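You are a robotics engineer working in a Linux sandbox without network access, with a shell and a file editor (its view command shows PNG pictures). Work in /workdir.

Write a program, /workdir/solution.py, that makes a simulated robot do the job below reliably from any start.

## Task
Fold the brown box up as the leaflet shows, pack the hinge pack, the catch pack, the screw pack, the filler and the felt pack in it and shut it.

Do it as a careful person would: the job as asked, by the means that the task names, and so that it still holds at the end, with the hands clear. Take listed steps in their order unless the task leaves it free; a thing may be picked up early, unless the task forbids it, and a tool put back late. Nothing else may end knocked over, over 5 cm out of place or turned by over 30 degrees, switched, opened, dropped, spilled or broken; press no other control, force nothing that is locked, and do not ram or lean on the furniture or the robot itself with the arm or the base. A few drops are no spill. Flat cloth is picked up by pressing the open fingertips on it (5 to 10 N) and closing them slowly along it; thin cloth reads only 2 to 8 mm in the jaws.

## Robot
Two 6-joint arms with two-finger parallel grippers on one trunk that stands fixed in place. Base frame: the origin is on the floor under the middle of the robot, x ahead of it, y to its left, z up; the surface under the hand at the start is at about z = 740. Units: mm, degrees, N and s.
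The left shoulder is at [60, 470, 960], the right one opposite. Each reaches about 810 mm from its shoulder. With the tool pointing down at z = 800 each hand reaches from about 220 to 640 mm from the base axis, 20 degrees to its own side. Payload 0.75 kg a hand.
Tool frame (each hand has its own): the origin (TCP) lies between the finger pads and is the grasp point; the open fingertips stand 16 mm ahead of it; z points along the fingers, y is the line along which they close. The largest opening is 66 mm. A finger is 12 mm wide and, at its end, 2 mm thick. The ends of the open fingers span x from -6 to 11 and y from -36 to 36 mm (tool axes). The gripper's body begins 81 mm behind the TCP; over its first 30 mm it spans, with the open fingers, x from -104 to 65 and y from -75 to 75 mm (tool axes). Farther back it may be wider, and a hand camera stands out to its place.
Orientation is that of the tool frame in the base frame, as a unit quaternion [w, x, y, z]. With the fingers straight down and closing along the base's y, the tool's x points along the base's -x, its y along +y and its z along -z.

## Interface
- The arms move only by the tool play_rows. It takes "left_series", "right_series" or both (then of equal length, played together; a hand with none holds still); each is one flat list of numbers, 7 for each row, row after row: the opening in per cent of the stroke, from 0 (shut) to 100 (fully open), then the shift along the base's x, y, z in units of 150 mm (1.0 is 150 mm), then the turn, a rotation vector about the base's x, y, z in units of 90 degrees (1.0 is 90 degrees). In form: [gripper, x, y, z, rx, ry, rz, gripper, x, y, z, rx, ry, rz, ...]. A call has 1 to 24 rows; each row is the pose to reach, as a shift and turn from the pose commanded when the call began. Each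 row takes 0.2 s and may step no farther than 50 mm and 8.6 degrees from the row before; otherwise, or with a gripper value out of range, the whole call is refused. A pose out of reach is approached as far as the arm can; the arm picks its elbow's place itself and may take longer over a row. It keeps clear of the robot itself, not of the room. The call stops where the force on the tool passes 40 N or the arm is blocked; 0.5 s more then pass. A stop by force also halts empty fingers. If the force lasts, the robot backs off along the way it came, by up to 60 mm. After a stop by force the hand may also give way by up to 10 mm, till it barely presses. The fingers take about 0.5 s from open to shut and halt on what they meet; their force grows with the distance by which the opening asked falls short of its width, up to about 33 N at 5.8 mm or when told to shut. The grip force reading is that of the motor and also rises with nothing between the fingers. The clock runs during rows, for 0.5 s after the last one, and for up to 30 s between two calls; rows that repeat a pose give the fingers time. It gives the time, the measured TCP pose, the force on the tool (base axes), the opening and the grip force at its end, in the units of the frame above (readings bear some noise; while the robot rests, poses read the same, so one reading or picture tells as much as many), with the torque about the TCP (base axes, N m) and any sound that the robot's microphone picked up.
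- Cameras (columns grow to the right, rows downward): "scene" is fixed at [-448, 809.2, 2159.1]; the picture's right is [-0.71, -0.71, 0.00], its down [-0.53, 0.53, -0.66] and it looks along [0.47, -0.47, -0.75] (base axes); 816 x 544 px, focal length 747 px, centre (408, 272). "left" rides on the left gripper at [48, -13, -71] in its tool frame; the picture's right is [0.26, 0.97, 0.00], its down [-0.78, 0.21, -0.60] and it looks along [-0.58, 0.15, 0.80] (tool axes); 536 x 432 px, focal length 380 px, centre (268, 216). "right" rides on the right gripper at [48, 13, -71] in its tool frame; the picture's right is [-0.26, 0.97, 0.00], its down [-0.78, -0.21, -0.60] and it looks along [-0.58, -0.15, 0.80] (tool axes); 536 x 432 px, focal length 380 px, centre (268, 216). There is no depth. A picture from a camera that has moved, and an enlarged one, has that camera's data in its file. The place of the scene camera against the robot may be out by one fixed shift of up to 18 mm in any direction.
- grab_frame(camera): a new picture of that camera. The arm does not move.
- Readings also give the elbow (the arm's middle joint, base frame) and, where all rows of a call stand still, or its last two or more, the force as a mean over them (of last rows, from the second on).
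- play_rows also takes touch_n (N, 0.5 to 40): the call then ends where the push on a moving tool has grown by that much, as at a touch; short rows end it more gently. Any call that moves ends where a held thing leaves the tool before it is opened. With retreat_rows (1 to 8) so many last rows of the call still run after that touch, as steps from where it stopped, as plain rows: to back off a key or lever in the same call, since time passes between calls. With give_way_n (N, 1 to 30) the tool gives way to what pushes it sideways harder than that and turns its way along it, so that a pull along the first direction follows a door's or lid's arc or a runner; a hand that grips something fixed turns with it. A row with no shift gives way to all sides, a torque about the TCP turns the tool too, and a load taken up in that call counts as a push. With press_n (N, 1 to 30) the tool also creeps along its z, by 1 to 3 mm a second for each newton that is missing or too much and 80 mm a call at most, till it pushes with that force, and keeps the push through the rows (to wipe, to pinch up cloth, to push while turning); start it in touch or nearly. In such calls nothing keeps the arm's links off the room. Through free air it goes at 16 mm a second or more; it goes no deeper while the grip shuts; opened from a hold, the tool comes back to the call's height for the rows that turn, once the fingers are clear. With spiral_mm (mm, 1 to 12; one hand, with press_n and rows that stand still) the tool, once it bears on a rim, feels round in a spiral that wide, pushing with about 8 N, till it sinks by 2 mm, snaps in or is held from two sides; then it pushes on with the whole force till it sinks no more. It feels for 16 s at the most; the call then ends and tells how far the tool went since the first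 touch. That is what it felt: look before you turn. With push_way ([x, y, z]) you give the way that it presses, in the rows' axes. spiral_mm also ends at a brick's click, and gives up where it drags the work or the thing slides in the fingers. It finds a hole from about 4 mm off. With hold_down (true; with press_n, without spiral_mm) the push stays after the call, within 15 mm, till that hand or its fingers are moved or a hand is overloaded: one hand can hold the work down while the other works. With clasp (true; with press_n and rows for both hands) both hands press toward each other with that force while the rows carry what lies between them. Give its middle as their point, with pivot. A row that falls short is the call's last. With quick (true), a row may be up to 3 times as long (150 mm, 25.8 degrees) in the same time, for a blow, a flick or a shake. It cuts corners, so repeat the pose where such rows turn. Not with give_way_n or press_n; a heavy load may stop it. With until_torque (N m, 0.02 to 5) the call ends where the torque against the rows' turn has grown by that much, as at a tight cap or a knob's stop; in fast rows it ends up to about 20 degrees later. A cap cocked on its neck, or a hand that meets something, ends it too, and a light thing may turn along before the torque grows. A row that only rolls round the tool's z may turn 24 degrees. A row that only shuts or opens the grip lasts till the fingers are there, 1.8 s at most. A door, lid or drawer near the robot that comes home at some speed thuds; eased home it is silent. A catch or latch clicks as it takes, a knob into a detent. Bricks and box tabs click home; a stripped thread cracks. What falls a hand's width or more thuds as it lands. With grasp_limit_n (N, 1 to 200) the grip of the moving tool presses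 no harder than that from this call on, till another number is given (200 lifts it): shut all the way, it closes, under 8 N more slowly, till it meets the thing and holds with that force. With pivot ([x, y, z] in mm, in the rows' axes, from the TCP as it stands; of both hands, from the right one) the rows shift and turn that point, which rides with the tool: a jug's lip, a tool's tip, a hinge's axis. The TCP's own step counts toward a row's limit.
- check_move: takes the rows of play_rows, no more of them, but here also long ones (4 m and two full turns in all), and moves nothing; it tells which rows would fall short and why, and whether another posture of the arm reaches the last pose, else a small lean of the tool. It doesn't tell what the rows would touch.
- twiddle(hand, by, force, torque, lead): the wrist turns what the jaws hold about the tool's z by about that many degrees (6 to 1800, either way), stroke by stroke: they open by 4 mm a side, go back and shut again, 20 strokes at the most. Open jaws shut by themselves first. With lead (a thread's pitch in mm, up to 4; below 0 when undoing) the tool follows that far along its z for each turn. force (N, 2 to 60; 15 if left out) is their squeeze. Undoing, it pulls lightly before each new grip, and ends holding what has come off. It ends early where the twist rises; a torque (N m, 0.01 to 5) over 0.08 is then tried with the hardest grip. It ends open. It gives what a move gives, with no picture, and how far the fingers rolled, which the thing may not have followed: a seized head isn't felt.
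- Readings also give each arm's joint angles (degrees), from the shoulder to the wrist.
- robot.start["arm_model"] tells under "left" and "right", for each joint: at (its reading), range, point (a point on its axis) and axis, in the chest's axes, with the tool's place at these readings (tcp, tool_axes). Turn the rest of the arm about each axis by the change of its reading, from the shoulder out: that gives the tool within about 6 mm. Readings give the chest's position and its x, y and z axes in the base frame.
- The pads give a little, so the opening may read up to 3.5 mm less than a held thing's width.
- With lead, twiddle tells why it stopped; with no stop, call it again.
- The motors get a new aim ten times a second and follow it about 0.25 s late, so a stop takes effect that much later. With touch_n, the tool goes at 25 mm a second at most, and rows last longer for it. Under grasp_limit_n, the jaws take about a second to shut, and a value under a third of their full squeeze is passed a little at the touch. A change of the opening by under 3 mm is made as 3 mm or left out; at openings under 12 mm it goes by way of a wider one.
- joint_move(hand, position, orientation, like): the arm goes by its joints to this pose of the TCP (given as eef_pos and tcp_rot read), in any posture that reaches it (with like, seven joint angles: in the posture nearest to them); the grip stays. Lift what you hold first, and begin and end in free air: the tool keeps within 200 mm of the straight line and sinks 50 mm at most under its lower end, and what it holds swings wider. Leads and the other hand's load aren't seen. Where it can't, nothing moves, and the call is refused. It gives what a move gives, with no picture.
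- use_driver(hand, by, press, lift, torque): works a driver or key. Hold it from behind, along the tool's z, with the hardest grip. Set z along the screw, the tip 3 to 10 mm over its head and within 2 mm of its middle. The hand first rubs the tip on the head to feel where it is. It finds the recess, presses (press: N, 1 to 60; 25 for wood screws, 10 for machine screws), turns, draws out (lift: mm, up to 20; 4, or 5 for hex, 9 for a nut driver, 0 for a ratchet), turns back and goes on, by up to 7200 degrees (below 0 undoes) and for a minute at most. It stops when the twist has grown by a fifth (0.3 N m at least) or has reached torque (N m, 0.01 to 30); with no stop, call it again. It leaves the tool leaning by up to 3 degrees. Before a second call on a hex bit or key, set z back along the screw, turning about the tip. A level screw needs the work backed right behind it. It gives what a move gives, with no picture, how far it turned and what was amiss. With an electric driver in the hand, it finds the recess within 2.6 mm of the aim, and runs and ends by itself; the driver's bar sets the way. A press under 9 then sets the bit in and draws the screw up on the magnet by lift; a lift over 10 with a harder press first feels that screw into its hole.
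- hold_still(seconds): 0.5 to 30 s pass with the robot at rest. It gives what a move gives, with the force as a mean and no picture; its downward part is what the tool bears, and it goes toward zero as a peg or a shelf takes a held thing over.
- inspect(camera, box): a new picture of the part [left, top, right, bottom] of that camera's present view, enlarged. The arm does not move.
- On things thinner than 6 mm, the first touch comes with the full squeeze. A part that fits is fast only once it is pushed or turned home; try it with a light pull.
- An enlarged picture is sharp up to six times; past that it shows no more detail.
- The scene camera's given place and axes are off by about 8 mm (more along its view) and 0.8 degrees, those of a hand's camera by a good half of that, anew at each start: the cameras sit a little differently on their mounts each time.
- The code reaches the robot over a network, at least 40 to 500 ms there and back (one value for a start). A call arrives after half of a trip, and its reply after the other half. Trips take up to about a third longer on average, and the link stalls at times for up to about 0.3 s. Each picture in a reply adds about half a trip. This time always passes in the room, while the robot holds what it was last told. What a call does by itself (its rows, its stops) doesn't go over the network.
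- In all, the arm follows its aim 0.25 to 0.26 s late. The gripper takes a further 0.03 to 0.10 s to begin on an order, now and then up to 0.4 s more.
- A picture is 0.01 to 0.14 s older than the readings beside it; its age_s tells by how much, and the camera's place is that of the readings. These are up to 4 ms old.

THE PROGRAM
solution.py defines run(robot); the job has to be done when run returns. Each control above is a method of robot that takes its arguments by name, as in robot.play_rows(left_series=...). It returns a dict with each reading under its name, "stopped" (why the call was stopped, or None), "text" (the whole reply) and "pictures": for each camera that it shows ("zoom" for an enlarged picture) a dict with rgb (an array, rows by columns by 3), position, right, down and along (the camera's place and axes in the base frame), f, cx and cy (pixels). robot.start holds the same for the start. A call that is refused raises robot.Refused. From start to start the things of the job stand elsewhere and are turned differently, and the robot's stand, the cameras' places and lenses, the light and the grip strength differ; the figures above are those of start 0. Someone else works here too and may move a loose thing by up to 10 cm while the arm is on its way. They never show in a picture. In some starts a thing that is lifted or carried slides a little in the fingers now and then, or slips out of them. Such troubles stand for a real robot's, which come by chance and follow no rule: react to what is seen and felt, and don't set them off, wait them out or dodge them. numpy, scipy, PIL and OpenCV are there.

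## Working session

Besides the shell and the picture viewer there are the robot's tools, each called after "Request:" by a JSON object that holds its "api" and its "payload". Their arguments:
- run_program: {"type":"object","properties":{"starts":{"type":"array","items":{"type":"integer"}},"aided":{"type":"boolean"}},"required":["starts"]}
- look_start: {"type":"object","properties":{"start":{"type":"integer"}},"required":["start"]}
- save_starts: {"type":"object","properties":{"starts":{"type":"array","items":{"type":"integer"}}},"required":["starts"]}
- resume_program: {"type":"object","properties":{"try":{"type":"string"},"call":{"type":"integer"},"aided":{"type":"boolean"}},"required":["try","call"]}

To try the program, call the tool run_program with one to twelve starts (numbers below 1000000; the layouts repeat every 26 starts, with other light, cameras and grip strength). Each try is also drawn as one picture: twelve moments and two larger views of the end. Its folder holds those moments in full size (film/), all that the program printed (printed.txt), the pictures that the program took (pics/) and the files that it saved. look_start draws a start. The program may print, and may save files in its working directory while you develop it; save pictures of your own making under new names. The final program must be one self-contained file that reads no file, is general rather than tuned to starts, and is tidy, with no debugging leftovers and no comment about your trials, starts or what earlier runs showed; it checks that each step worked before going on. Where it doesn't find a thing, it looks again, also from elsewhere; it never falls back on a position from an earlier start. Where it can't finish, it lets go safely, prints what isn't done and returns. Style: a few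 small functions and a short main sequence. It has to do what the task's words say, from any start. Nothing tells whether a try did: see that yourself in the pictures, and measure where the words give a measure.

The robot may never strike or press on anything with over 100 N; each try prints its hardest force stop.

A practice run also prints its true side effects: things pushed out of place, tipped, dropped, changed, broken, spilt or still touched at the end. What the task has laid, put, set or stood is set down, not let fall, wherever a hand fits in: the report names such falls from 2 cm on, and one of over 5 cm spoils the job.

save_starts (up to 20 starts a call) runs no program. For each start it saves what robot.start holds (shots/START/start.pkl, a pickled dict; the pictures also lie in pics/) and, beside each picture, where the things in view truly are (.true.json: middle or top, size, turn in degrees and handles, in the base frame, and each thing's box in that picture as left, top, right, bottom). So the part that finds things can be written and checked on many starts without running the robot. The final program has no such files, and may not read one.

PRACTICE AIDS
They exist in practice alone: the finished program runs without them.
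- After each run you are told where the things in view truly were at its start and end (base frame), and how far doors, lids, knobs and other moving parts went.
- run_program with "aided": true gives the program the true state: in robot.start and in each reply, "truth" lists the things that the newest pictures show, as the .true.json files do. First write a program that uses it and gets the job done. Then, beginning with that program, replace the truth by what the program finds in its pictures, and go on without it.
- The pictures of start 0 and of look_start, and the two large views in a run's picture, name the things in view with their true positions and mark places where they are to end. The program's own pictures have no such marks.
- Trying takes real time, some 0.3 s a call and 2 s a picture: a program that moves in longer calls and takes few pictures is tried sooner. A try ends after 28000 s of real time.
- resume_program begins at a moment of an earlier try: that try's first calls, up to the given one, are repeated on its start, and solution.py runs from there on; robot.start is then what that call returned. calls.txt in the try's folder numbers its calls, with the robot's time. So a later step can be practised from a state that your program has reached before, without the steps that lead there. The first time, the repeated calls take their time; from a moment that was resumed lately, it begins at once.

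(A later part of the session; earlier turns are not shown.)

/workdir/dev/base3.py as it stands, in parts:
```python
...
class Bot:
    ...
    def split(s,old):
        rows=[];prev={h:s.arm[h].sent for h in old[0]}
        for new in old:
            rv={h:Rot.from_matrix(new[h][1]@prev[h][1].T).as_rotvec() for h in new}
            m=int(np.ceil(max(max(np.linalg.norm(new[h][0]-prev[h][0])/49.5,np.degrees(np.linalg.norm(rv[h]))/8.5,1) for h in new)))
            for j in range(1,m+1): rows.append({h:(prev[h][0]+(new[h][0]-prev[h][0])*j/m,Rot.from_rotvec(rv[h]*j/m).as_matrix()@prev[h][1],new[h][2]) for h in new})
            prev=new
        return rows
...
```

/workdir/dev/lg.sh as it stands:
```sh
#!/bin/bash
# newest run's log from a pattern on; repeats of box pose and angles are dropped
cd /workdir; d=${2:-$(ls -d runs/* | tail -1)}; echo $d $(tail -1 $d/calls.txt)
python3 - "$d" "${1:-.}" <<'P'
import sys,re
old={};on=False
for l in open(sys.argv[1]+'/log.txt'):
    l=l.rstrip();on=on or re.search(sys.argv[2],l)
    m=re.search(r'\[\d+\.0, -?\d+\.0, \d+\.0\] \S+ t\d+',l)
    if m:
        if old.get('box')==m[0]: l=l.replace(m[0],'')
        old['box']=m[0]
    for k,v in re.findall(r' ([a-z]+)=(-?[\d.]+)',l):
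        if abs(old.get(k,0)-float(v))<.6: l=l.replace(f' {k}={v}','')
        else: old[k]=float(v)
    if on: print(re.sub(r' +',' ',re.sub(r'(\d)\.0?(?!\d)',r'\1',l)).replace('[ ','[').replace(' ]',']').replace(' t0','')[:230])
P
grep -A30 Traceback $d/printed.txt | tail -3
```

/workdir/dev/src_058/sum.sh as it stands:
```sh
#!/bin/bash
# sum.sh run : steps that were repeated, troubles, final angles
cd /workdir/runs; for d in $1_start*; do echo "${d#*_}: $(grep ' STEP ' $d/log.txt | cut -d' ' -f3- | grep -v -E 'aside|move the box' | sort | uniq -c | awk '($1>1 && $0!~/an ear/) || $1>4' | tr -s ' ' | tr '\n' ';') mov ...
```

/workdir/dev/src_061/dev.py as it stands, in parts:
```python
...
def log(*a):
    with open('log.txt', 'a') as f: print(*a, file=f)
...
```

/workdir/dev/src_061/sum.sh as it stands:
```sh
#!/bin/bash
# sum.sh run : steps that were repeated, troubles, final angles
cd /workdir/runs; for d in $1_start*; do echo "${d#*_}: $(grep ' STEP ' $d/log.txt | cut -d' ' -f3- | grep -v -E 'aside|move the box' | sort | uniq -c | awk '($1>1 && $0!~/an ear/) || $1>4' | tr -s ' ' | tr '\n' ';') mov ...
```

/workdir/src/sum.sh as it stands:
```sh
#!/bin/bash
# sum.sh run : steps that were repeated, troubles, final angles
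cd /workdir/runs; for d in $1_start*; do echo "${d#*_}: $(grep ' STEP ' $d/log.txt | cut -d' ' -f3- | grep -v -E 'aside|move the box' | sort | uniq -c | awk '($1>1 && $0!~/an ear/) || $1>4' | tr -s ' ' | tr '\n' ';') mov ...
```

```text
While trying to fold the far side: stopped in row 3 (left hand): the force on the tool passed its limit at 40 N (the readings are from after the stop); the commanded pose is now the measured one

start 115: the program ran to its end; ended at 1658 s after 831 calls; force stops 0; side effects: none; picture: runs/061_start115/film.png
truly, at the start (base frame, mm): brown box middle [449.0, -15.0, 741.0], turned -163.0 degrees; hinge pack middle [421.0, 401.0, 750.0], turned -51.0 degrees; brown box inside top [450.0, -17.0, 743.0], turned -163.0 degrees; catch pack middle [378.0, -456.0, 750.0], turned -89.0 degrees; screw pack middle [326.0, 285.0, 750.0], turned -136.0 degrees; filler middle [724.0, -305.0, 750.0], turned -132.0 degrees; felt pack middle [313.0, -398.0, 749.0], turned -97.0 degrees; brown box right back ear middle [363.0, -174.0, 741.0], turned to 0.0 degrees (shut 90.0, open 0.0); brown box right lid wing middle [409.0, -293.0, 741.0], turned to 0.0 degrees (shut 90.0, open 0.0); brown box back wall middle [486.0, -138.0, 741.0], turned to -0.0 degrees (shut 90.0, open 0.0); brown box right side middle [327.0, -52.0, 741.0], turned to 0.0 degrees (shut 90.0, open 0.0); brown box lid middle [521.0, -256.0, 741.0], turned to 0.0 degrees (shut 90.0, open 0.0); brown box right front ear middle [290.0, 71.0, 741.0], turned to -0.0 degrees (shut 90.0, open 0.0); brown box front wall middle [413.0, 108.0, 741.0], turned to -0.0 degrees (shut 90.0, open 0.0); brown box wall top middle [404.0, 137.0, 741.0], turned to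 -0.0 degrees (shut 90.0, open 0.0); brown box lid flap middle [555.0, -369.0, 741.0], turned to 0.0 degrees (shut 90.0, open 0.0)
truly, at the end (base frame, mm): brown box wall top middle [396.0, 93.0, 795.0], turned to 90.2 degrees (shut 90.0, open 0.0); brown box front wall middle [396.0, 96.0, 768.0], turned to 89.5 degrees (shut 90.0, open 0.0); brown box inner wall middle [396.0, 89.0, 768.0], turned to 90.3 degrees (shut 90.0, open 0.0); brown box back wall middle [395.0, -108.0, 768.0], turned to 89.6 degrees (shut 90.0, open 0.0); brown box lid middle [395.0, -11.0, 791.0], turned to 92.3 degrees (shut 90.0, open 0.0); brown box left lid wing middle [489.0, -9.0, 770.0], turned to 99.2 degrees (shut 90.0, open 0.0); brown box left side middle [497.0, -6.0, 768.0], turned to 89.5 degrees (shut 90.0, open 0.0); brown box right lid wing middle [300.0, -8.0, 770.0], turned to 95.6 degrees (shut 90.0, open 0.0); brown box right side middle [293.0, -5.0, 768.0], turned to 89.5 degrees (shut 90.0, open 0.0)
truly, parts that move: brown box right back ear turns from 90 (shut) to 0 (open) degrees: 0 at the start, -41.4 to 145.9 on the way, 89.6 at the end; brown box right lid wing turns from 90 (shut) to 0 (open) degrees: 0 at the start, 0 to 160.5 on the way, 95.6 at the end; brown box back wall turns from 90 (shut) to 0 (open) degrees: -0 at the start, -0.5 to 90.5 on the way, 89.6 at the end; brown box right side turns from 90 (shut) to 0 (open) degrees: 0 at the start, 0 to 150.1 on the way, 89.5 at the end; brown box lid turns from 90 (shut) to 0 (open) degrees: 0 at the start, -1.9 to 92.3 on the way, 92.3 at the end; brown box right front ear turns from 90 (shut) to 0 (open) degrees: -0 at the start, -41.5 to 151.2 on the way, 89.6 at the end; brown box front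 wall turns from 90 (shut) to 0 (open) degrees: -0 at the start, -0 to 90.7 on the way, 89.5 at the end; brown box wall top turns from 90 (shut) to 0 (open) degrees: -0 at the start, -0.3 to 98.3 on the way, 90.2 at the end

start 116: the program ran to its end; ended at 1672 s after 874 calls; force stops 1, the hardest at 40 N; side effects: none; picture: runs/061_start116/film.png
truly, at the start (base frame, mm): brown box middle [363.0, -31.0, 741.0], turned 175.0 degrees; hinge pack middle [290.0, 309.0, 750.0], turned 56.0 degrees; brown box inside top [363.0, -33.0, 743.0], turned 175.0 degrees; catch pack middle [458.0, -492.0, 750.0], turned 64.0 degrees; screw pack middle [575.0, 331.0, 750.0], turned -131.0 degrees; filler middle [549.0, -555.0, 750.0], turned -7.0 degrees; felt pack middle [540.0, -446.0, 749.0], turned -6.0 degrees; brown box front wall middle [375.0, 96.0, 741.0], turned to -0.0 degrees (shut 90.0, open 0.0); brown box lid middle [340.0, -282.0, 741.0], turned to 0.0 degrees (shut 90.0, open 0.0); brown box wall top middle [378.0, 126.0, 741.0], turned to -0.0 degrees (shut 90.0, open 0.0); brown box left lid wing middle [457.0, -296.0, 741.0], turned to 0.0 degrees (shut 90.0, open 0.0); brown box inner wall middle [381.0, 155.0, 741.0], turned to 0.0 degrees (shut 90.0, open 0.0); brown box right front ear middle [248.0, 107.0, 741.0], turned to -0.0 degrees (shut 90.0, open 0.0); brown box lid flap middle [329.0, -400.0, 741.0], turned to 0.0 degrees (shut 90.0, open 0.0); brown box right side middle [236.0, -20.0, 741.0], turned to 0.0 degrees (shut 90.0, open 0.0); brown box back wall middle [351.0, -159.0, 741.0], turned to -0.0 degrees (shut 90.0, open 0.0)
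truly, at the end (base frame, mm): brown box middle [403.0, -3.0, 741.0], turned 180.0 degrees; brown box wall top middle [404.0, 95.0, 795.0], turned to 89.7 degrees (shut 90.0, open 0.0); brown box front wall middle [404.0, 99.0, 768.0], turned to 89.5 degrees (shut 90.0, open 0.0); brown box inner wall middle [404.0, 92.0, 768.0], turned to 90.7 degrees (shut 90.0, open 0.0); brown box back wall middle [402.0, -106.0, 768.0], turned to 88.2 degrees (shut 90.0, open 0.0); brown box lid middle [403.0, -10.0, 791.0], turned to 93.6 degrees (shut 90.0, open 0.0); brown box right lid wing middle [308.0, -6.0, 770.0], turned to 95.1 degrees (shut 90.0, open 0.0); brown box left side middle [505.0, -4.0, 768.0], turned to 89.5 degrees (shut 90.0, open 0.0); brown box right side middle [301.0, -3.0, 768.0], turned to 89.5 degrees (shut 90.0, open 0.0)
truly, parts that move: brown box front wall turns from 90 (shut) to 0 (open) degrees: -0 at the start, -0 to 91.4 on the way, 89.5 at the end; brown box lid turns from 90 (shut) to 0 (open) degrees: 0 at the start, -2.7 to 93.6 on the way, 93.6 at the end; brown box wall top turns from 90 (shut) to 0 (open) degrees: -0 at the start, -0.3 to 92.9 on the way, 89.7 at the end; brown box left lid wing turns from 90 (shut) to 0 (open) degrees: 0 at the start, 0 to 166.1 on the way, 99.2 at the end; brown box inner wall turns from 90 (shut) to 0 (open) degrees: 0 at the start, 0 to 111 on the way, 90.7 at the end; brown box right front ear turns from 90 (shut) to 0 (open) degrees: -0 at the start, -36.7 to 137.2 on the way, 89.6 at the end; brown box lid flap turns from 90 (shut) to 0 (open) degrees: 0 at the start, -7.8 to 118.7 on the way, 84.9 at the end; brown box right side turns from 90 (shut) to 0 (open) degrees: 0 at the start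, 0 to 148.9 on the way, 89.5 at the end
While trying to move the felt pack aside: the felt pack is not between the fingers
While trying to fold the flap: stopped in row 11 (right hand): the force on the tool passed its limit at 40 N (the readings are from after the stop); the commanded pose is now the measured one

start 118: the program ran to its end; ended at 1528 s after 810 calls; force stops 1, the hardest at 40 N; side effects: none; picture: runs/061_start118/film.png
truly, at the start (base frame, mm): brown box middle [422.0, 117.0, 741.0], turned 158.0 degrees; hinge pack middle [359.0, 513.0, 750.0], turned -87.0 degrees; brown box inside top [422.0, 116.0, 743.0], turned 158.0 degrees; screw pack middle [617.0, 378.0, 750.0], turned 10.0 degrees; filler middle [639.0, -210.0, 750.0], turned -22.0 degrees; felt pack middle [714.0, -359.0, 749.0], turned -150.0 degrees; brown box right side middle [303.0, 164.0, 741.0], turned to 0.0 degrees (shut 90.0, open 0.0); wide door rail middle [383.0, -903.0, 755.0], turned -90.0 degrees; brown box right front ear middle [350.0, 283.0, 741.0], turned to -0.0 degrees (shut 90.0, open 0.0); brown box right back ear middle [256.0, 46.0, 741.0], turned to 0.0 degrees (shut 90.0, open 0.0); brown box front wall middle [469.0, 237.0, 741.0], turned to -0.0 degrees (shut 90.0, open 0.0); brown box back wall middle [375.0, -2.0, 741.0], turned to -0.0 degrees (shut 90.0, open 0.0); brown box wall top middle [480.0, 264.0, 741.0], turned to -0.0 degrees (shut 90.0, open 0.0); narrow door rail middle [383.0, -978.0, 755.0], turned -90.0 degrees; brown box inner wall middle [491.0, 292.0, 741.0], turned to 0.0 degrees (shut 90.0, open 0.0); brown box left side middle [541.0, 70.0, 741.0], turned to 0.0 degrees (shut 90.0, open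 0.0)
truly, at the end (base frame, mm): brown box wall top middle [395.0, 97.0, 795.0], turned to 90.0 degrees (shut 90.0, open 0.0); brown box back wall middle [393.0, -104.0, 768.0], turned to 87.8 degrees (shut 90.0, open 0.0); brown box front wall middle [395.0, 101.0, 768.0], turned to 89.5 degrees (shut 90.0, open 0.0); brown box inner wall middle [395.0, 94.0, 768.0], turned to 90.5 degrees (shut 90.0, open 0.0); brown box lid middle [394.0, -8.0, 791.0], turned to 94.2 degrees (shut 90.0, open 0.0); brown box right lid wing middle [299.0, -4.0, 770.0], turned to 95.3 degrees (shut 90.0, open 0.0); brown box left side middle [496.0, -2.0, 768.0], turned to 89.6 degrees (shut 90.0, open 0.0); brown box right side middle [292.0, 0.0, 768.0], turned to 89.6 degrees (shut 90.0, open 0.0)
truly, parts that move: brown box right side turns from 90 (shut) to 0 (open) degrees: 0 at the start, 0 to 143.1 on the way, 89.6 at the end; brown box right front ear turns from 90 (shut) to 0 (open) degrees: -0 at the start, -19 to 146.1 on the way, 89.6 at the end; brown box right back ear turns from 90 (shut) to 0 (open) degrees: 0 at the start, -18.9 to 139.8 on the way, 89.5 at the end; brown box front wall turns from 90 (shut) to 0 (open) degrees: -0 at the start, -0 to 90.6 on the way, 89.5 at the end; brown box back wall turns from 90 (shut) to 0 (open) degrees: -0 at the start, -0.6 to 90.5 on the way, 87.8 at the end; brown box wall top turns from 90 (shut) to 0 (open) degrees: -0 at the start, -0.3 to 98.3 on the way, 90 at the end; brown box inner wall turns from 90 (shut) to 0 (open) degrees: 0 at the start, 0 to 111 on the way, 90.5 at the end; brown box left side turns from 90 (shut) to 0 (open) degrees: 0 at the start, 0 to 145 on the way, 89.6 at the end
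While trying to move the box: stopped in row 5 (right hand): the force on the tool passed its limit at 40 N (the readings are from after the stop); the commanded pose is now the measured one

start 120: the program ran to its end; ended at 1419 s after 775 calls; force stops 0; side effects: none; picture: runs/061_start120/film.png
truly, at the start (base frame, mm): brown box middle [412.0, 122.0, 741.0], turned 154.0 degrees; hinge pack middle [374.0, 448.0, 750.0], turned -15.0 degrees; brown box inside top [411.0, 120.0, 743.0], turned 154.0 degrees; catch pack middle [313.0, -476.0, 750.0], turned -117.0 degrees; screw pack middle [553.0, 426.0, 750.0], turned -145.0 degrees; filler middle [540.0, -244.0, 750.0], turned 96.0 degrees; felt pack middle [447.0, -285.0, 749.0], turned 152.0 degrees; brown box left lid wing middle [406.0, -159.0, 741.0], turned to 0.0 degrees (shut 90.0, open 0.0); brown box lid middle [301.0, -104.0, 741.0], turned to 0.0 degrees (shut 90.0, open 0.0); brown box lid flap middle [249.0, -211.0, 741.0], turned to 0.0 degrees (shut 90.0, open 0.0); brown box left back ear middle [471.0, -49.0, 741.0], turned to 0.0 degrees (shut 90.0, open 0.0); brown box back wall middle [355.0, 6.0, 741.0], turned to -0.0 degrees (shut 90.0, open 0.0); brown box right side middle [296.0, 178.0, 741.0], turned to 0.0 degrees (shut 90.0, open 0.0); brown box right lid wing middle [194.0, -56.0, 741.0], turned to 0.0 degrees (shut 90.0, open 0.0); brown box right front ear middle [353.0, 292.0, 741.0], turned to -0.0 degrees (shut 90.0, open 0.0); brown box front wall middle [468.0, 237.0, 741.0], turned to -0.0 degrees (shut 90.0, open 0.0)
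truly, at the end (base frame, mm): brown box wall top middle [390.0, 98.0, 795.0], turned to 89.2 degrees (shut 90.0, open 0.0); brown box front wall middle [390.0, 102.0, 768.0], turned to 89.5 degrees (shut 90.0, open 0.0); brown box inner wall middle [390.0, 95.0, 769.0], turned to 91.3 degrees (shut 90.0, open 0.0); brown box back wall middle [389.0, -102.0, 768.0], turned to 89.1 degrees (shut 90.0, open 0.0); brown box lid middle [389.0, -6.0, 791.0], turned to 92.8 degrees (shut 90.0, open 0.0); brown box left lid wing middle [483.0, -4.0, 770.0], turned to 100.2 degrees (shut 90.0, open 0.0); brown box left side middle [491.0, -1.0, 768.0], turned to 89.5 degrees (shut 90.0, open 0.0); brown box right lid wing middle [295.0, -2.0, 770.0], turned to 95.7 degrees (shut 90.0, open 0.0); brown box right side middle [288.0, 1.0, 768.0], turned to 89.5 degrees (shut 90.0, open 0.0)
truly, parts that move: brown box left lid wing turns from 90 (shut) to 0 (open) degrees: 0 at the start, 0 to 168.1 on the way, 100.2 at the end; brown box lid turns from 90 (shut) to 0 (open) degrees: 0 at the start, -2.4 to 92.8 on the way, 92.8 at the end; brown box lid flap turns from 90 (shut) to 0 (open) degrees: 0 at the start, -9.4 to 114 on the way, 85.8 at the end; brown box left back ear turns from 90 (shut) to 0 (open) degrees: 0 at the start, -28.5 to 144.8 on the way, 89.6 at the end; brown box back wall turns from 90 (shut) to 0 (open) degrees: -0 at the start, -0.5 to 90.5 on the way, 89.1 at the end; brown box right side turns from 90 (shut) to 0 (open) degrees: 0 at the start, 0 to 151.1 on the way, 89.5 at the end; brown box right lid wing turns from 90 (shut) to 0 (open) degrees: 0 at the start, 0 to 161 on the way, 95.7 at the end; brown box right front ear turns from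 90 (shut) to 0 (open) degrees: -0 at the start, -45.5 to 146.7 on the way, 89.6 at the end

start 121: the program ran to its end; ended at 1428 s after 796 calls; force stops 0; side effects: none; picture: runs/061_start121/film.png
truly, at the start (base frame, mm): brown box middle [394.0, 137.0, 741.0], turned 157.0 degrees; hinge pack middle [303.0, 470.0, 750.0], turned 158.0 degrees; brown box inside top [393.0, 135.0, 743.0], turned 157.0 degrees; catch pack middle [523.0, -217.0, 750.0], turned -78.0 degrees; screw pack middle [487.0, 424.0, 750.0], turned 160.0 degrees; filler middle [494.0, -407.0, 750.0], turned 106.0 degrees; felt pack middle [410.0, -426.0, 749.0], turned 158.0 degrees; brown box right front ear middle [326.0, 304.0, 741.0], turned to -0.0 degrees (shut 90.0, open 0.0); brown box right side middle [276.0, 187.0, 741.0], turned to 0.0 degrees (shut 90.0, open 0.0); brown box front wall middle [444.0, 255.0, 741.0], turned to -0.0 degrees (shut 90.0, open 0.0); brown box wall top middle [456.0, 282.0, 741.0], turned to -0.0 degrees (shut 90.0, open 0.0); brown box inner wall middle [467.0, 309.0, 741.0], turned to 0.0 degrees (shut 90.0, open 0.0); brown box lid middle [296.0, -94.0, 741.0], turned to 0.0 degrees (shut 90.0, open 0.0); brown box left lid wing middle [403.0, -144.0, 741.0], turned to 0.0 degrees (shut 90.0, open 0.0); brown box right back ear middle [226.0, 70.0, 741.0], turned to 0.0 degrees (shut 90.0, open 0.0); brown box lid flap middle [249.0, -203.0, 741.0], turned to 0.0 degrees (shut 90.0, open 0.0)
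truly, at the end (base frame, mm): brown box wall top middle [387.0, 104.0, 795.0], turned to 88.1 degrees (shut 90.0, open 0.0); brown box front wall middle [387.0, 107.0, 768.0], turned to 89.5 degrees (shut 90.0, open 0.0); brown box inner wall middle [387.0, 101.0, 769.0], turned to 92.4 degrees (shut 90.0, open 0.0); brown box back wall middle [392.0, -96.0, 768.0], turned to 89.7 degrees (shut 90.0, open 0.0); brown box lid middle [390.0, 0.0, 792.0], turned to 91.8 degrees (shut 90.0, open 0.0); brown box left lid wing middle [483.0, 6.0, 771.0], turned to 100.0 degrees (shut 90.0, open 0.0); brown box left side middle [491.0, 8.0, 768.0], turned to 89.4 degrees (shut 90.0, open 0.0); brown box right lid wing middle [295.0, 1.0, 771.0], turned to 95.0 degrees (shut 90.0, open 0.0); brown box right side middle [288.0, 3.0, 768.0], turned to 89.4 degrees (shut 90.0, open 0.0)
truly, parts that move: brown box right front ear turns from 90 (shut) to 0 (open) degrees: -0 at the start, -27.9 to 145.2 on the way, 89.6 at the end; brown box right side turns from 90 (shut) to 0 (open) degrees: 0 at the start, 0 to 146.5 on the way, 89.4 at the end; brown box front wall turns from 90 (shut) to 0 (open) degrees: -0 at the start, -0 to 90.6 on the way, 89.5 at the end; brown box wall top turns from 90 (shut) to 0 (open) degrees: -0 at the start, -0.3 to 98.2 on the way, 88.1 at the end; brown box inner wall turns from 90 (shut) to 0 (open) degrees: 0 at the start, 0 to 110.6 on the way, 92.4 at the end; brown box lid turns from 90 (shut) to 0 (open) degrees: 0 at the start, -2.4 to 91.8 on the way, 91.8 at the end; brown box left lid wing turns from 90 (shut) to 0 (open) degrees: 0 at the start, 0 to 167.6 on the way, 100 at the end; brown box right back ear turns from 90 (shut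) to 0 (open) degrees: 0 at the start, -27.9 to 146.9 on the way, 89.6 at the end
```

```bash
cd /workdir/src; ./sum.sh 061; cat lg.sh
```

```text
start105:  2 pack the hinge pack; moves 7 | 590 TROUBLE pack the hinge pack the hinge pack is not between the fingers; | 53 3251 2604 2796 1546 1611 | top=90 front=90 back=89 inner=91 ear++=90 flap=86 ear-+=90 ear+-=90 ear--=90
start106:  moves 7 |  | 2903 2696 2564 1446 1643 | top=89 back=88 front=90 inner=92 ear+-=90 ear++=90 flap=84 ear--=90 ear-+=90 lid=94
start107:  2 fold the near wing; moves 9 |  | 3176 2634 2718 1561 1859 | top=89 back=88 front=90 inner=92 ear+-=90 ear++=90 flap=84 ear--=90 ear-+=90
start108:  moves 7 |  | 2915 2768 2546 1639 1736 | top=90 back=88 front=90 inner=90 ear+-=90 ear++=90 ear--=90 flap=84 ear-+=90
start109:  2 fold the near side; 2 fold the near wing; moves 9 |  | 2682 2598 2664 1588 1474 | top=90 front=90 inner=90 back=88 flap=84 ear-+=90 ear++=90 ear--=90 ear+-=90
start111:  2 pack the hinge pack; moves 9 | 617 TROUBLE pack the hinge pack the hinge pack is not between the fingers; | 119 3224 2759 2504 1705 1825 | top=90 front=90 back=88 inner=90 ear++=90 flap=84 ear+-=90 ear-+=90 ear--=90
start113:  2 fold the far side; 2 fold the flap; moves 7 | 145 TROUBLE fold the far side (left hand): force at 40 N ; | 2821 2633 2515 1351 1764 | top=89 front=90 inner=92 back=89 flap=86 ear++=90 ear-+=90 ear+-=90 ear--=90
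start115:  2 fold the near wing; moves 10 |  | 3250 2822 2806 1780 1584 | top=90 front=90 inner=90 back=90 ear++=90 flap=86 ear-+=90 ear+-=90 ear--=90 lid=92 wing+=99
start116:  2 fold the flap; 2 fold the near wing; moves 9 | 101 TROUBLE move the felt pack aside the felt pack is not between the fingers;648 TROUBLE fold the flap (right hand): force at 40 N ; | 3081 2735 2740 1529 1528 | top=90 front=90 inner=91 back=88 flap=85 ear++=90 ear-+=90 ear--=90 ear+-=90
start118:  moves 10 | 144 TROUBLE move the box (right hand): force at 40 N ; | 3145 2849 2421 1738 1599 | top=90 back=88 front=90 ear+-=90 inner=90 ear--=90 flap=84 ear++=90 ear-+=90 lid=94
start120:  2 fold the far side; moves 7 |  | 3099 2757 2540 1597 1783 | top=89 front=90 inner=91 back=89 flap=86 ear++=90 ear-+=90 ear+-=90 ear--=90
start121:  moves 9 |  | 3202 2651 2870 1659 1772 | top=88 front=90 inner=92 ear++=90 flap=87 back=90 ear-+=90 ear--=90 ear+-=90
#!/bin/bash
# lg.sh run a b : log lines of calls a..b, without the ears and sides once they are done
awk -v a=$2 -v b=$3 '$1+0>0{n=$1+0} n>=a && n<=b' /workdir/runs/$1/log.txt | grep -v "stops so far[^,]*, the hardest at [0-9]* N.\]" | sed -E "s/ear[+-][+-]=(8[0-9]|9[0-3]) *//g; s/side[+-]=(8[6-9]|9[0-2]) *//g; s/\.0,/,/g; s/\.0\]/]/g; s/ +/ /g; s/\[ /[/g; s/ t0 / /" | cut -c1-${4:-160}
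```

```bash
cd /workdir/src; ./lg.sh 061_start113 132 146 170; echo; ./lg.sh 061_start116 632 649 150; echo; ./lg.sh 061_start118 130 145 150; echo; ./lg.sh 061_start105 580 591; echo;  ./lg.sh 061_start111 608 618; echo; ./lg.sh 061_start116 93 102
```

```text
137 LOOK 244 0.02 [409.5 6. ] 0.8 | true [408, 4] -180.0 
137 STEP fold the far side
141 hold l tip [-5.1 -20.2 3.7] err [-0.1 -0.2 0.7] F [-0. -0. 22.] op 0.0 19.4 [408, 4] -180.0 
144 ('side', 1) r tip [153.6 -50.7 1.7] err [-1.4 -0.7 2.4] F [21. 5. -3.] op 66.1 0.0 [408, 3] -180.0 side+=2
ODD 260.6 ['stopped in row 3 (left hand): the force on the tool passed its limit at 40 N (the readings are from after the stop); the commanded pose is now the measured on
145 TROUBLE fold the far side stopped in row 3 (left hand): the force on the tool passed its limit at 40 N (the readings are from after the stop); the commanded pose is n

637 bear l tip [7. -263.3 8.7] err [2. -4.1 1.4] F [1. -2. 22.] op 0.0 16.0 [404, 142] 179.0 wing+=99 wing-=95 flap=1 
637 hold l tip [7. -259.1 4.4] err [2. -4.1 1.4] F [1. -2. 22.] op 0.0 16.0 [404, 142] 179.0 wing+=99 wing-=95 flap=1 
642 flap r tip [-14.4 -382.7 0.9] err [0.6 10.3 1.6] F [1. -9. -2.] op 66.0 0.1 [406, 153] 179.0 flap=2 wing+=99 wing-=95 
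643 flap r tip [-14.6 -379.8 9.5] err [0.4 12.7 1.3] F [1. -9. -4.] op 66.0 0.6 [406, 155] 179.0 flap=13 wing+=99 wing-=95 
644 flap r tip [-14.6 -405.8 4.7] err [0.4 -2. -0.6] F [1. 1. -3.] op 66.0 0.0 [406, 156] 179.0 flap=2 wing+=99 wing-=95 
645 flap r tip [-13.5 -378.6 -0. ] err [1.5 14.4 2.7] F [0. -8. -1.] op 66.0 0.4 [407, 158] 179.0 flap=2 wing+=99 wing-=95 
646 flap r tip [-17.1 -367.1 23.6] err [-2.1 21.5 2.7] F [-0. -0. -2.] op 66.0 0.0 [407, 159] 179.0 flap=2 wing+=99 wing-=95 
647 flap r tip [-15.9 -406.2 12.7] err [-0.9 -3.5 -0.8] F [3. 2. -2.] op 66.0 0.0 [407, 159] 179.0 flap=2 wing+=99 wing-=95 
ODD 1260.4 ['stopped in row 11 (right hand): the force on the tool passed its limit at 40 N (the readings are from after the stop); the commanded pose
648 TROUBLE fold the flap stopped in row 11 (right hand): the force on the tool passed its limit at 40 N (the readings are from after the stop); the c

130 carry felt pack r tip [333.9 -511.7 8.8] err [0.4 -2.8 3.3] F [-0. -1. 4.] op 34.8 16.3 
137 LOOK 254 0.02 [421.8 116.3] -21.9 | true [422, 117] 158.0 
137 STEP move the box
140 slid l tip [0.6 179.3 6.7] err [0.1 4.9 1.4] F [5. 4. 6.] op 0.0 25.8 [422, 111] 160.0 
140 slid r tip [20.2 -364.3 4.7] err [-1.9 4.7 0.2] F [1. 3. 2.] op 0.0 24.0 [422, 111] 160.0 
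141 bear l tip [0.1 177.8 6.8] err [-0.4 3.4 1.6] F [6. 6. 7.] op 0.0 26.0 [421, 110] 161.0 
141 bear r tip [22. -365.4 4.3] err [-0.1 3.6 -0.2] F [-2. 5. 8.] op 0.0 23.1 [421, 110] 161.0 
142 slid l tip [-2.1 176.9 6.8] err [-2.6 2.4 1.6] F [4. 2. 7.] op 0.0 25.5 [416, 88] 165.0 
142 slid r tip [19.3 -365.4 4.7] err [-2.8 3.7 0.1] F [-1. 4. 8.] op 0.0 24.2 [416, 88] 165.0 
143 bear l tip [-2.3 175.2 6.8] err [-2.8 0.7 1.5] F [5. 3. 10.] op 0.0 25.7 [416, 86] 165.0 
143 bear r tip [21.3 -366.6 4.6] err [-0.8 2.4 0.1] F [-2. 6. 8.] op 0.0 23.8 [416, 86] 165.0 
ODD 267.8 ['stopped in row 5 (right hand): the force on the tool passed its limit at 40 N (the readings are from after the stop); the commanded pose i
144 TROUBLE move the box stopped in row 5 (right hand): the force on the tool passed its limit at 40 N (the readings are from after the stop); the com

584 LOOK 1076 0.03 [390.5 -2.5] 0.8 front=90 top=90 inner=90 flap=65 wing+=98 wing-=100 | true [387, -5] 180.0 flap=64 wing+=100 wing-=96 lid=-1 top=85 front=90
584 STEP pack the hinge pack
587 pack hinge pack [414.7 379.6 100. ] [410, 377, 750] 100.0 0
590 carry hinge pack l tip [28.2 381. 5.9] err [-1. -0.7 -1.1] F [0. 0. 1.] op 10.2 0.0 
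590 TROUBLE pack the hinge pack the hinge pack is not between the fingers

608 LOOK 1318 0.18 [391. -6.] 0.8 front=90 top=90 inner=90 flap=81 wing+=102 wing-=100 | true [391, -2] -180.0 flap=64 wing+=100 wing-=98 lid=-1 top=86 front=90
608 STEP pack the hinge pack
611 pack hinge pack [412.8 423.1 176.9] [409, 420, 750] 177.0 0
617 carry hinge pack l tip [24.7 428.5 4.9] err [-2.7 -0.3 -2.1] F [-1. 1. 0.] op 23.8 0.4 
617 TROUBLE pack the hinge pack the hinge pack is not between the fingers

93 STEP move the felt pack aside
96 pack felt pack [543. -442. 174.4] [540, -446, 749] -6.0 0
101 carry felt pack r tip [213.2 -396.7 5.9] err [-1.2 0.5 -1.1] F [-0. 0. 1.] op 17.2 0.1 
101 TROUBLE move the felt pack aside the felt pack is not between the fingers
```

```bash
cd /workdir/src; cat rd.py; python3 rd.py 061_start118 142 146 right; python3 rd.py 061_start116 645 649 right; python3 rd.py 061_start113 143 147 left; ./lg.sh 061_start116 648 690 130; cat /tmp/an.py
```

```text
import pickle,sys,numpy as np
np.set_printoptions(suppress=True,precision=1,linewidth=200)
def load(run):
    out=[]
    with open(f'/workdir/runs/{run}/rec.pkl','rb') as f:
        start=pickle.load(f)
        while True:
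            try: out.append(pickle.load(f))
            except EOFError: break
    return start,out
if __name__=='__main__':
    start,C=load(sys.argv[1]);h=sys.argv[4]
    for i in range(int(sys.argv[2]),int(sys.argv[3])):
        n,k,r=C[i]
        if 'clock' not in r: print(i+1,n);continue
        s=np.reshape(k.get(h+'_series',[0]*7),(-1,7))
        print(i+1,n,len(s),s[-1,1:4]*150,r['clock'],r[h+'_eef_pos'],r[h+'_ft_force'],r[h+'_torque'],r[h+'_joint angles'])
143 play_rows 3 [-0.3 -1.8 -1.7] 266.2 [347.5, -272.9, 759.0] [-0.7, 6.0, 7.6] [0.04, 0.04, -0.04] [35.9, 31.5, 0.0, 109.3, -3.2, 53.5, -6.3]
144 play_rows 5 [ 18.2 -42.3 -13.6] 267.8 [354.6, -289.8, 759.2] [0.4, -1.0, 1.5] [-0.04, -0.04, 0.04] [33.4, 31.6, 0.0, 109.2, -4.2, 54.5, -10.9]
145 play_rows 2 [ 7.8  3.9 12. ] 268.9 [357.0, -285.7, 762.6] [1.5, 1.6, -2.4] [0.0, 0.06, 0.02] [33.6, 31.0, 0.0, 109.2, -3.9, 53.9, -10.6]
146 play_rows 2 [ 4.8  1.7 27.3] 270.0 [363.1, -283.9, 788.4] [1.0, 0.6, -1.7] [0.07, -0.09, 0.05] [33.2, 27.0, 0.0, 109.2, -3.6, 55.8, -10.8]
646 play_rows 7 [-0.7  0.5 20.6] 1255.3 [385.0, -193.0, 786.4] [-0.1, -0.5, -1.5] [0.07, -0.03, 0.07] [45.9, 23.5, 0.0, 121.8, -48.7, 15.6, 86.2]
647 play_rows 7 [  1.2 -41.2 -17.3] 1257.6 [389.0, -231.2, 774.4] [3.3, 2.3, -2.3] [-0.06, 0.02, -0.1] [42.2, 23.6, 0.0, 125.0, -54.5, 15.8, 92.0]
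648 play_rows 15 [-0.6 40.7 -5.3] 1260.4 [389.8, -222.5, 761.5] [-6.1, -1.6, 8.3] [-0.32, 0.2, -0.21] [43.6, 26.6, 0.0, 123.7, -62.0, 15.9, 100.1]
649 play_rows 2 [ 5.4  9.2 15.9] 1261.5 [390.5, -220.4, 764.7] [0.6, 0.6, -0.9] [0.05, -0.01, -0.04] [43.8, 26.2, 0.0, 123.7, -62.7, 15.9, 100.5]
144 play_rows 13 [16.3  4.3  5.2] 259.6 [395.4, -17.5, 758.2] [-11.4, 3.9, 23.6] [-0.05, 0.28, -0.06] [47.7, 48.4, 0.0, 85.1, 65.5, 26.2, -95.1]
145 play_rows 4 [0.4 0.1 0.1] 260.6 [394.7, -18.6, 758.4] [-0.2, 0.3, -0.4] [0.03, 0.0, 0.03] [47.8, 48.4, 0.0, 85.1, 65.6, 26.2, -95.1]
146 play_rows 2 [ 7.  -6.7 26.6] 261.7 [397.5, -20.9, 767.1] [0.8, -1.2, -2.5] [0.02, 0.04, -0.08] [47.7, 47.7, 0.0, 84.9, 65.8, 26.3, -95.1]
147 play_rows 2 [ 6.2 -6.  43.6] 262.7 [405.7, -27.5, 809.0] [-0.2, -0.5, -1.7] [0.05, -0.07, 0.02] [47.5, 43.6, 0.0, 84.5, 62.6, 27.1, -91.7]
648 TROUBLE fold the flap stopped in row 11 (right hand): the force on the tool passed its limit at 40 N (the readings are from af
660 LOOK 1277 0.03 [403. 163.] -0.2 front=90 top=90 inner=90 wing+=102 wing-=98 | true [407, 159] 179.0 top=84 front=90 inner=95 f
660 STEP move the box
666 pinched l tip [-2.5 98.8 24.1] err [-2.5 0.8 -0.9] F [-1. 1. 2.] op 8.5 23.7 [407, 160] 179.0 inner=96 front=90 top=85 
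667 dragged l tip [0.4 98.8 25.6] err [0.4 0.8 0.6] F [-2. 1. -1.] op 8.5 23.4 [405, 142] 179.0 inner=96 front=90 top=84 
675 LOOK 1302 0.03 [401. 147.] 0.5 front=90 top=90 inner=90 wing+=102 wing-=98 | true [406, 142] 179.0 top=83 front=90 inner=96 fl
675 STEP fold the flap
679 hold l tip [6.2 -256.1 4.2] err [1.2 -1.1 1.2] F [0. 2. 24.] op 0.0 16.8 [406, 141] 179.0 t1 wing+=99 wing-=95 flap=2 
684 flap r tip [-13.2 -395. -0.2] err [1.8 -2. 0.5] F [-8. -22. 4.] op 66.1 0.3 [406, 141] 180.0 t1 flap=2 wing+=99 wing-=95 
685 flap r tip [-12.9 -394.7 5. ] err [2.1 -2.2 -3.1] F [0. -20. -2.] op 66.1 0.4 [406, 142] 180.0 t1 flap=8 wing+=99 wing-=95 
686 flap r tip [-15.7 -400.3 4. ] err [-0.7 3.6 -1.2] F [2. 3. -2.] op 66.0 0.2 [406, 142] 180.0 t1 flap=2 wing+=99 wing-=95 
687 flap r tip [-13.1 -394.8 -0.5] err [1.9 -1.8 0.2] F [-8. -22. 0.] op 66.1 0.8 [405, 142] 180.0 t1 flap=2 wing+=99 wing-=95 
688 flap r tip [-12.6 -391. 17. ] err [2.4 -2.4 -3.9] F [-3. -18. -1.] op 66.1 0.0 [405, 142] 180.0 t1 flap=26 wing+=99 wing-=95 
689 flap r tip [-12.6 -378.4 33.9] err [2.4 -0.7 -1.4] F [-3. -7. 0.] op 66.0 0.1 [405, 142] 180.0 t1 flap=53 wing+=99 wing-=95 
690 flap r tip [-15.5 -397.9 24.9] err [-0.5 1.4 0.8] F [2. 2. -2.] op 66.0 0.0 [405, 142] 180.0 t1 flap=24 wing+=99 wing-=95 
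import glob,re
for d in sorted(glob.glob('/workdir/runs/0[56][058]_start*')):
    if d.split('/')[-1][:3] not in('055','058','060'): continue
    L=open(d+'/log.txt').read().split('\n');idx=[i for i,l in enumerate(L) if ' STEP ' in l]+[len(L)]
    steps=[(L[a].split(' STEP ')[1],L[a:b]) for a,b in zip(idx,idx[1:]) if 'move the box' not in L[a]]
    for (w,ls),(w2,_) in zip(steps,steps[1:]):
        if w==w2 and re.search('side|wing|flap',w) and 'aside' not in w:
            key={'far side':'side\\+','near side':'side-','far wing':'wing\\+','near wing':'wing-','flap':'flap'}[w[9:]]
            v=[(re.search(key+r'=(-?\d+)',l) or [0,'0'])[1] for l in ls if re.match(r"\d+ (\('|flap )",l)]
            print(d.split('/')[-1],w[9:],' '.join(v),'TROUBLE' if any('TROUBLE' in l for l in ls) else '')
```

```bash
cd /workdir/src; sed -i "s/0\[56\]\[058\]_start/061_start/; s/not in('055','058','060')/not in('061',)/" /tmp/an.py; python3 /tmp/an.py; python3 - <<'EOF'
import glob,re
# pry passes where tip went far in
for d in sorted(glob.glob('/workdir/runs/061_start*')):
    L=open(d+'/log.txt').read().split('\n')
    for i,l in enumerate(L):
        m=re.match(r"(\d+) (\('\w+', -?1\)|flap|front) . tip \[(.*?)\] err \[(.*?)\] F \[(.*?)\]",l)
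        if m:
            tip,err,F=([float(v) for v in m[k].split()] for k in (3,4,5))
            if tip[2]<6 and max(abs(err[0]),abs(err[1]))>9: print(d[-8:],m[1],m[2],tip,err,F,re.search(r'\[\d+, -?\d+\]',l)[0])
EOF
```

```text
061_start107 near wing 0 8 0 2 0 0 0 0 0 0 0 0 0 0 0 0 0 0 0 0 0 0 
061_start109 near side 0 10 0 1 0 0 0 0 0 0 1 1 1 1 1 1 1 1 1 1 1 1 1 
061_start109 near wing 0 11 1 0 20 4 4 4 6 6 6 6 6 6 6 6 6 
061_start113 far side 2 TROUBLE
061_start113 flap 2 12 1 2 2 2 2 1 1 2 1 1 1 1 1 1 1 1 
061_start115 near wing 0 9 1 1 0 0 0 0 0 1 1 1 1 1 1 1 1 1 1 1 1 1 
061_start116 near wing 2 10 0 0 23 5 5 5 7 7 7 7 7 7 7 7 7 
061_start116 flap 2 13 2 2 2 2 TROUBLE
061_start120 far side 0 0 0 0 0 0 5 33 11 11 11 10 10 10 10 10 10 10 10 10 10 Traceback (most recent call last):
  File "<stdin>", line 9, in <module>
TypeError: 'NoneType' object is not subscriptable
```

```bash
cd /workdir/src; python3 - <<'EOF'
import glob,re
for d in sorted(glob.glob('/workdir/runs/06[01]_start*')+glob.glob('/workdir/runs/058_start*')):
    L=open(d+'/log.txt').read().split('\n')
    for i,l in enumerate(L):
        m=re.match(r"(\d+) (\('\w+', -?1\)|flap|front) . tip \[(.*?)\] err \[(.*?)\] F \[(.*?)\]",l)
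        if m:
            tip,err,F=([float(v) for v in m[k].split()] for k in (3,4,5))
            if tip[2]<5 and max(abs(err[0]),abs(err[1]))>9: print(d[-12:],m[1],m[2],tip,err,F,(re.search(r'\[\d+, -?\d+\]',l) or [''])[0])
EOF
```

```text
/058_start27 188 ('side', 1) [144.6, -47.0, 2.0] [-10.4, 3.0, 2.7] [9.0, -1.0, 2.0] 
/058_start27 191 ('side', 1) [145.3, -47.1, 1.7] [-9.7, 2.9, 2.4] [9.0, -2.0, 2.0] 
/058_start27 194 ('side', 1) [145.6, -47.2, 1.7] [-9.4, 2.8, 2.4] [10.0, -1.0, 2.0] 
/058_start27 197 ('side', 1) [145.6, -46.3, 1.3] [-9.4, 3.7, 2.0] [11.0, 2.0, -1.0] 
/058_start27 607 flap [-14.5, -383.1, 1.8] [0.5, 9.9, 2.5] [-1.0, -6.0, -3.0] 
/058_start27 610 flap [-14.9, -381.5, 2.3] [0.1, 11.5, 3.0] [-1.0, -6.0, -3.0] 
/058_start27 613 flap [-13.8, -380.3, 2.0] [1.2, 12.7, 2.7] [-0.0, -4.0, -2.0] 
/058_start28 207 ('side', 1) [145.8, -46.4, 3.7] [-9.2, 3.6, 4.4] [11.0, -1.0, 1.0] 
/058_start28 210 ('side', 1) [145.0, -46.3, 3.5] [-10.0, 3.7, 4.2] [9.0, -2.0, 2.0] 
/058_start28 213 ('side', 1) [144.6, -47.1, 4.4] [-10.4, 2.9, 5.1] [11.0, -1.0, 1.0] 
/058_start28 216 ('side', 1) [145.0, -45.8, 3.6] [-10.0, 4.2, 4.3] [12.0, 2.0, -1.0] 
/058_start40 586 flap [-14.2, -383.0, 1.5] [0.8, 10.0, 2.2] [0.0, -9.0, -2.0] 
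/058_start40 589 flap [-15.3, -380.0, 2.1] [-0.3, 13.0, 2.8] [-1.0, -6.0, -3.0] 
/058_start40 592 flap [-15.2, -377.6, 2.8] [-0.2, 15.4, 3.5] [-0.0, -7.0, -3.0] 
/058_start40 595 flap [-15.4, -376.0, 2.4] [-0.4, 17.0, 3.1] [-1.0, -6.0, -2.0] 
/058_start55 247 ('side', 1) [144.2, -45.4, 1.0] [-10.8, 4.6, 1.7] [10.0, 1.0, 0.0] 
/058_start55 250 ('side', 1) [144.0, -44.7, 1.1] [-11.0, 5.3, 1.8] [11.0, 0.0, 1.0] 
/058_start55 253 ('side', 1) [144.5, -45.3, 1.2] [-10.5, 4.7, 1.9] [13.0, 2.0, -1.0] 
/058_start55 256 ('side', 1) [144.6, -45.4, 0.6] [-10.4, 4.6, 1.3] [12.0, 2.0, 0.0] 
/058_start55 613 ('wing', 1) [131.1, -258.2, 1.3] [-10.9, 3.8, 2.0] [9.0, 1.0, 1.0] 
/058_start55 616 ('wing', 1) [131.6, -258.6, 0.9] [-10.4, 3.4, 1.6] [8.0, -1.0, 1.0] 
/058_start55 619 ('wing', 1) [131.7, -257.4, 0.9] [-10.3, 4.6, 1.6] [9.0, 1.0, -1.0] 
/058_start55 622 ('wing', 1) [131.0, -257.9, 1.0] [-11.0, 4.1, 1.7] [8.0, -1.0, 1.0] 
/060_start56 178 ('side', 1) [136.2, -35.5, 3.4] [-18.8, 14.5, 4.1] [6.0, 4.0, -1.0] 
/060_start56 180 ('side', 1) [154.6, -45.1, 3.1] [-11.3, 4.9, -2.8] [-7.0, -3.0, 6.0] 
/060_start56 181 ('side', 1) [137.0, -35.0, 3.2] [-18.0, 15.0, 3.9] [6.0, 4.0, -1.0] 
/060_start56 184 ('side', 1) [138.6, -37.0, 3.5] [-16.4, 13.0, 4.2] [6.0, 3.0, -1.0] 
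/060_start56 187 ('side', 1) [138.4, -37.6, 3.6] [-16.6, 12.4, 4.3] [4.0, 1.0, -0.0] 
/060_start56 223 ('side', 1) [138.3, -38.0, 3.4] [-16.7, 12.0, 4.1] [4.0, 0.0, -0.0] 
/060_start56 226 ('side', 1) [136.0, -35.9, 3.3] [-19.0, 14.1, 4.0] [5.0, 3.0, -0.0] 
/060_start56 229 ('side', 1) [134.6, -35.0, 3.4] [-20.4, 15.0, 4.1] [6.0, 3.0, -2.0] 
/060_start56 232 ('side', 1) [137.3, -36.7, 3.3] [-17.7, 13.3, 4.0] [6.0, 3.0, -0.0] 
/060_start61 254 ('side', 1) [145.5, -44.9, 4.1] [-9.5, 5.1, 4.8] [13.0, 0.0, 0.0] 
/060_start61 257 ('side', 1) [144.2, -43.9, 2.1] [-10.8, 6.1, 2.8] [9.0, -1.0, 1.0] 
/060_start61 260 ('side', 1) [143.7, -43.9, 3.4] [-11.3, 6.1, 4.1] [11.0, 1.0, -1.0] 
/060_start61 263 ('side', 1) [144.6, -43.9, 2.2] [-10.4, 6.1, 2.9] [9.0, -1.0, 0.0] 
/060_start61 299 ('side', 1) [143.9, -45.8, 3.9] [-11.1, 4.2, 4.6] [11.0, 1.0, 0.0] 
/060_start61 302 ('side', 1) [145.0, -45.0, 2.9] [-10.0, 5.0, 3.6] [12.0, 1.0, -0.0] 
/060_start61 305 ('side', 1) [144.5, -44.2, 2.3] [-10.5, 5.8, 3.0] [11.0, 1.0, -0.0] 
/060_start61 308 ('side', 1) [144.3, -45.4, 4.1] [-10.7, 4.6, 4.8] [11.0, 1.0, 0.0] 
/060_start68 373 front [-1.1, 202.9, 3.3] [-1.1, -9.6, 4.0] [0.0, 1.0, -2.0] 
/060_start69 214 ('side', 1) [144.6, -43.7, 1.2] [-10.4, 6.3, 1.9] [7.0, -1.0, -0.0] 
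/060_start69 217 ('side', 1) [144.4, -44.7, 2.3] [-10.6, 5.3, 3.0] [9.0, -1.0, 1.0] 
/060_start69 220 ('side', 1) [144.5, -43.9, 2.0] [-10.5, 6.1, 2.7] [9.0, -0.0, -1.0] 
/060_start69 273 ('side', 1) [144.5, -45.4, 1.1] [-10.5, 4.6, 1.8] [8.0, -1.0, 2.0] 
/060_start69 276 ('side', 1) [144.2, -45.4, 2.2] [-10.8, 4.6, 2.9] [9.0, 1.0, 1.0] 
/060_start69 279 ('side', 1) [144.5, -44.2, 2.4] [-10.5, 5.8, 3.1] [10.0, 1.0, 1.0] 
/060_start69 282 ('side', 1) [143.6, -45.1, 2.6] [-11.4, 4.9, 3.3] [10.0, 1.0, 1.0] 
061_start113 554 flap [-17.1, -381.0, 0.3] [-2.1, 12.0, 1.0] [-1.0, -9.0, -2.0] 
061_start113 557 flap [-16.9, -379.3, 0.3] [-1.9, 13.7, 3.0] [1.0, -7.0, -2.0] 
061_start113 560 flap [-15.7, -377.9, 0.2] [-0.7, 15.1, 4.9] [3.0, -6.0, -2.0] 
061_start116 642 flap [-14.4, -382.7, 0.9] [0.6, 10.3, 1.6] [1.0, -9.0, -2.0] 
061_start116 645 flap [-13.5, -378.6, -0.0] [1.5, 14.4, 2.7] [0.0, -8.0, -1.0] 
061_start120 155 ('side', 1) [136.6, -38.6, 3.8] [-18.4, 11.4, 4.5] [2.0, 2.0, -1.0] 
061_start120 158 ('side', 1) [140.9, -38.2, 3.5] [-14.1, 11.8, 6.2] [6.0, 4.0, 1.0] 
```

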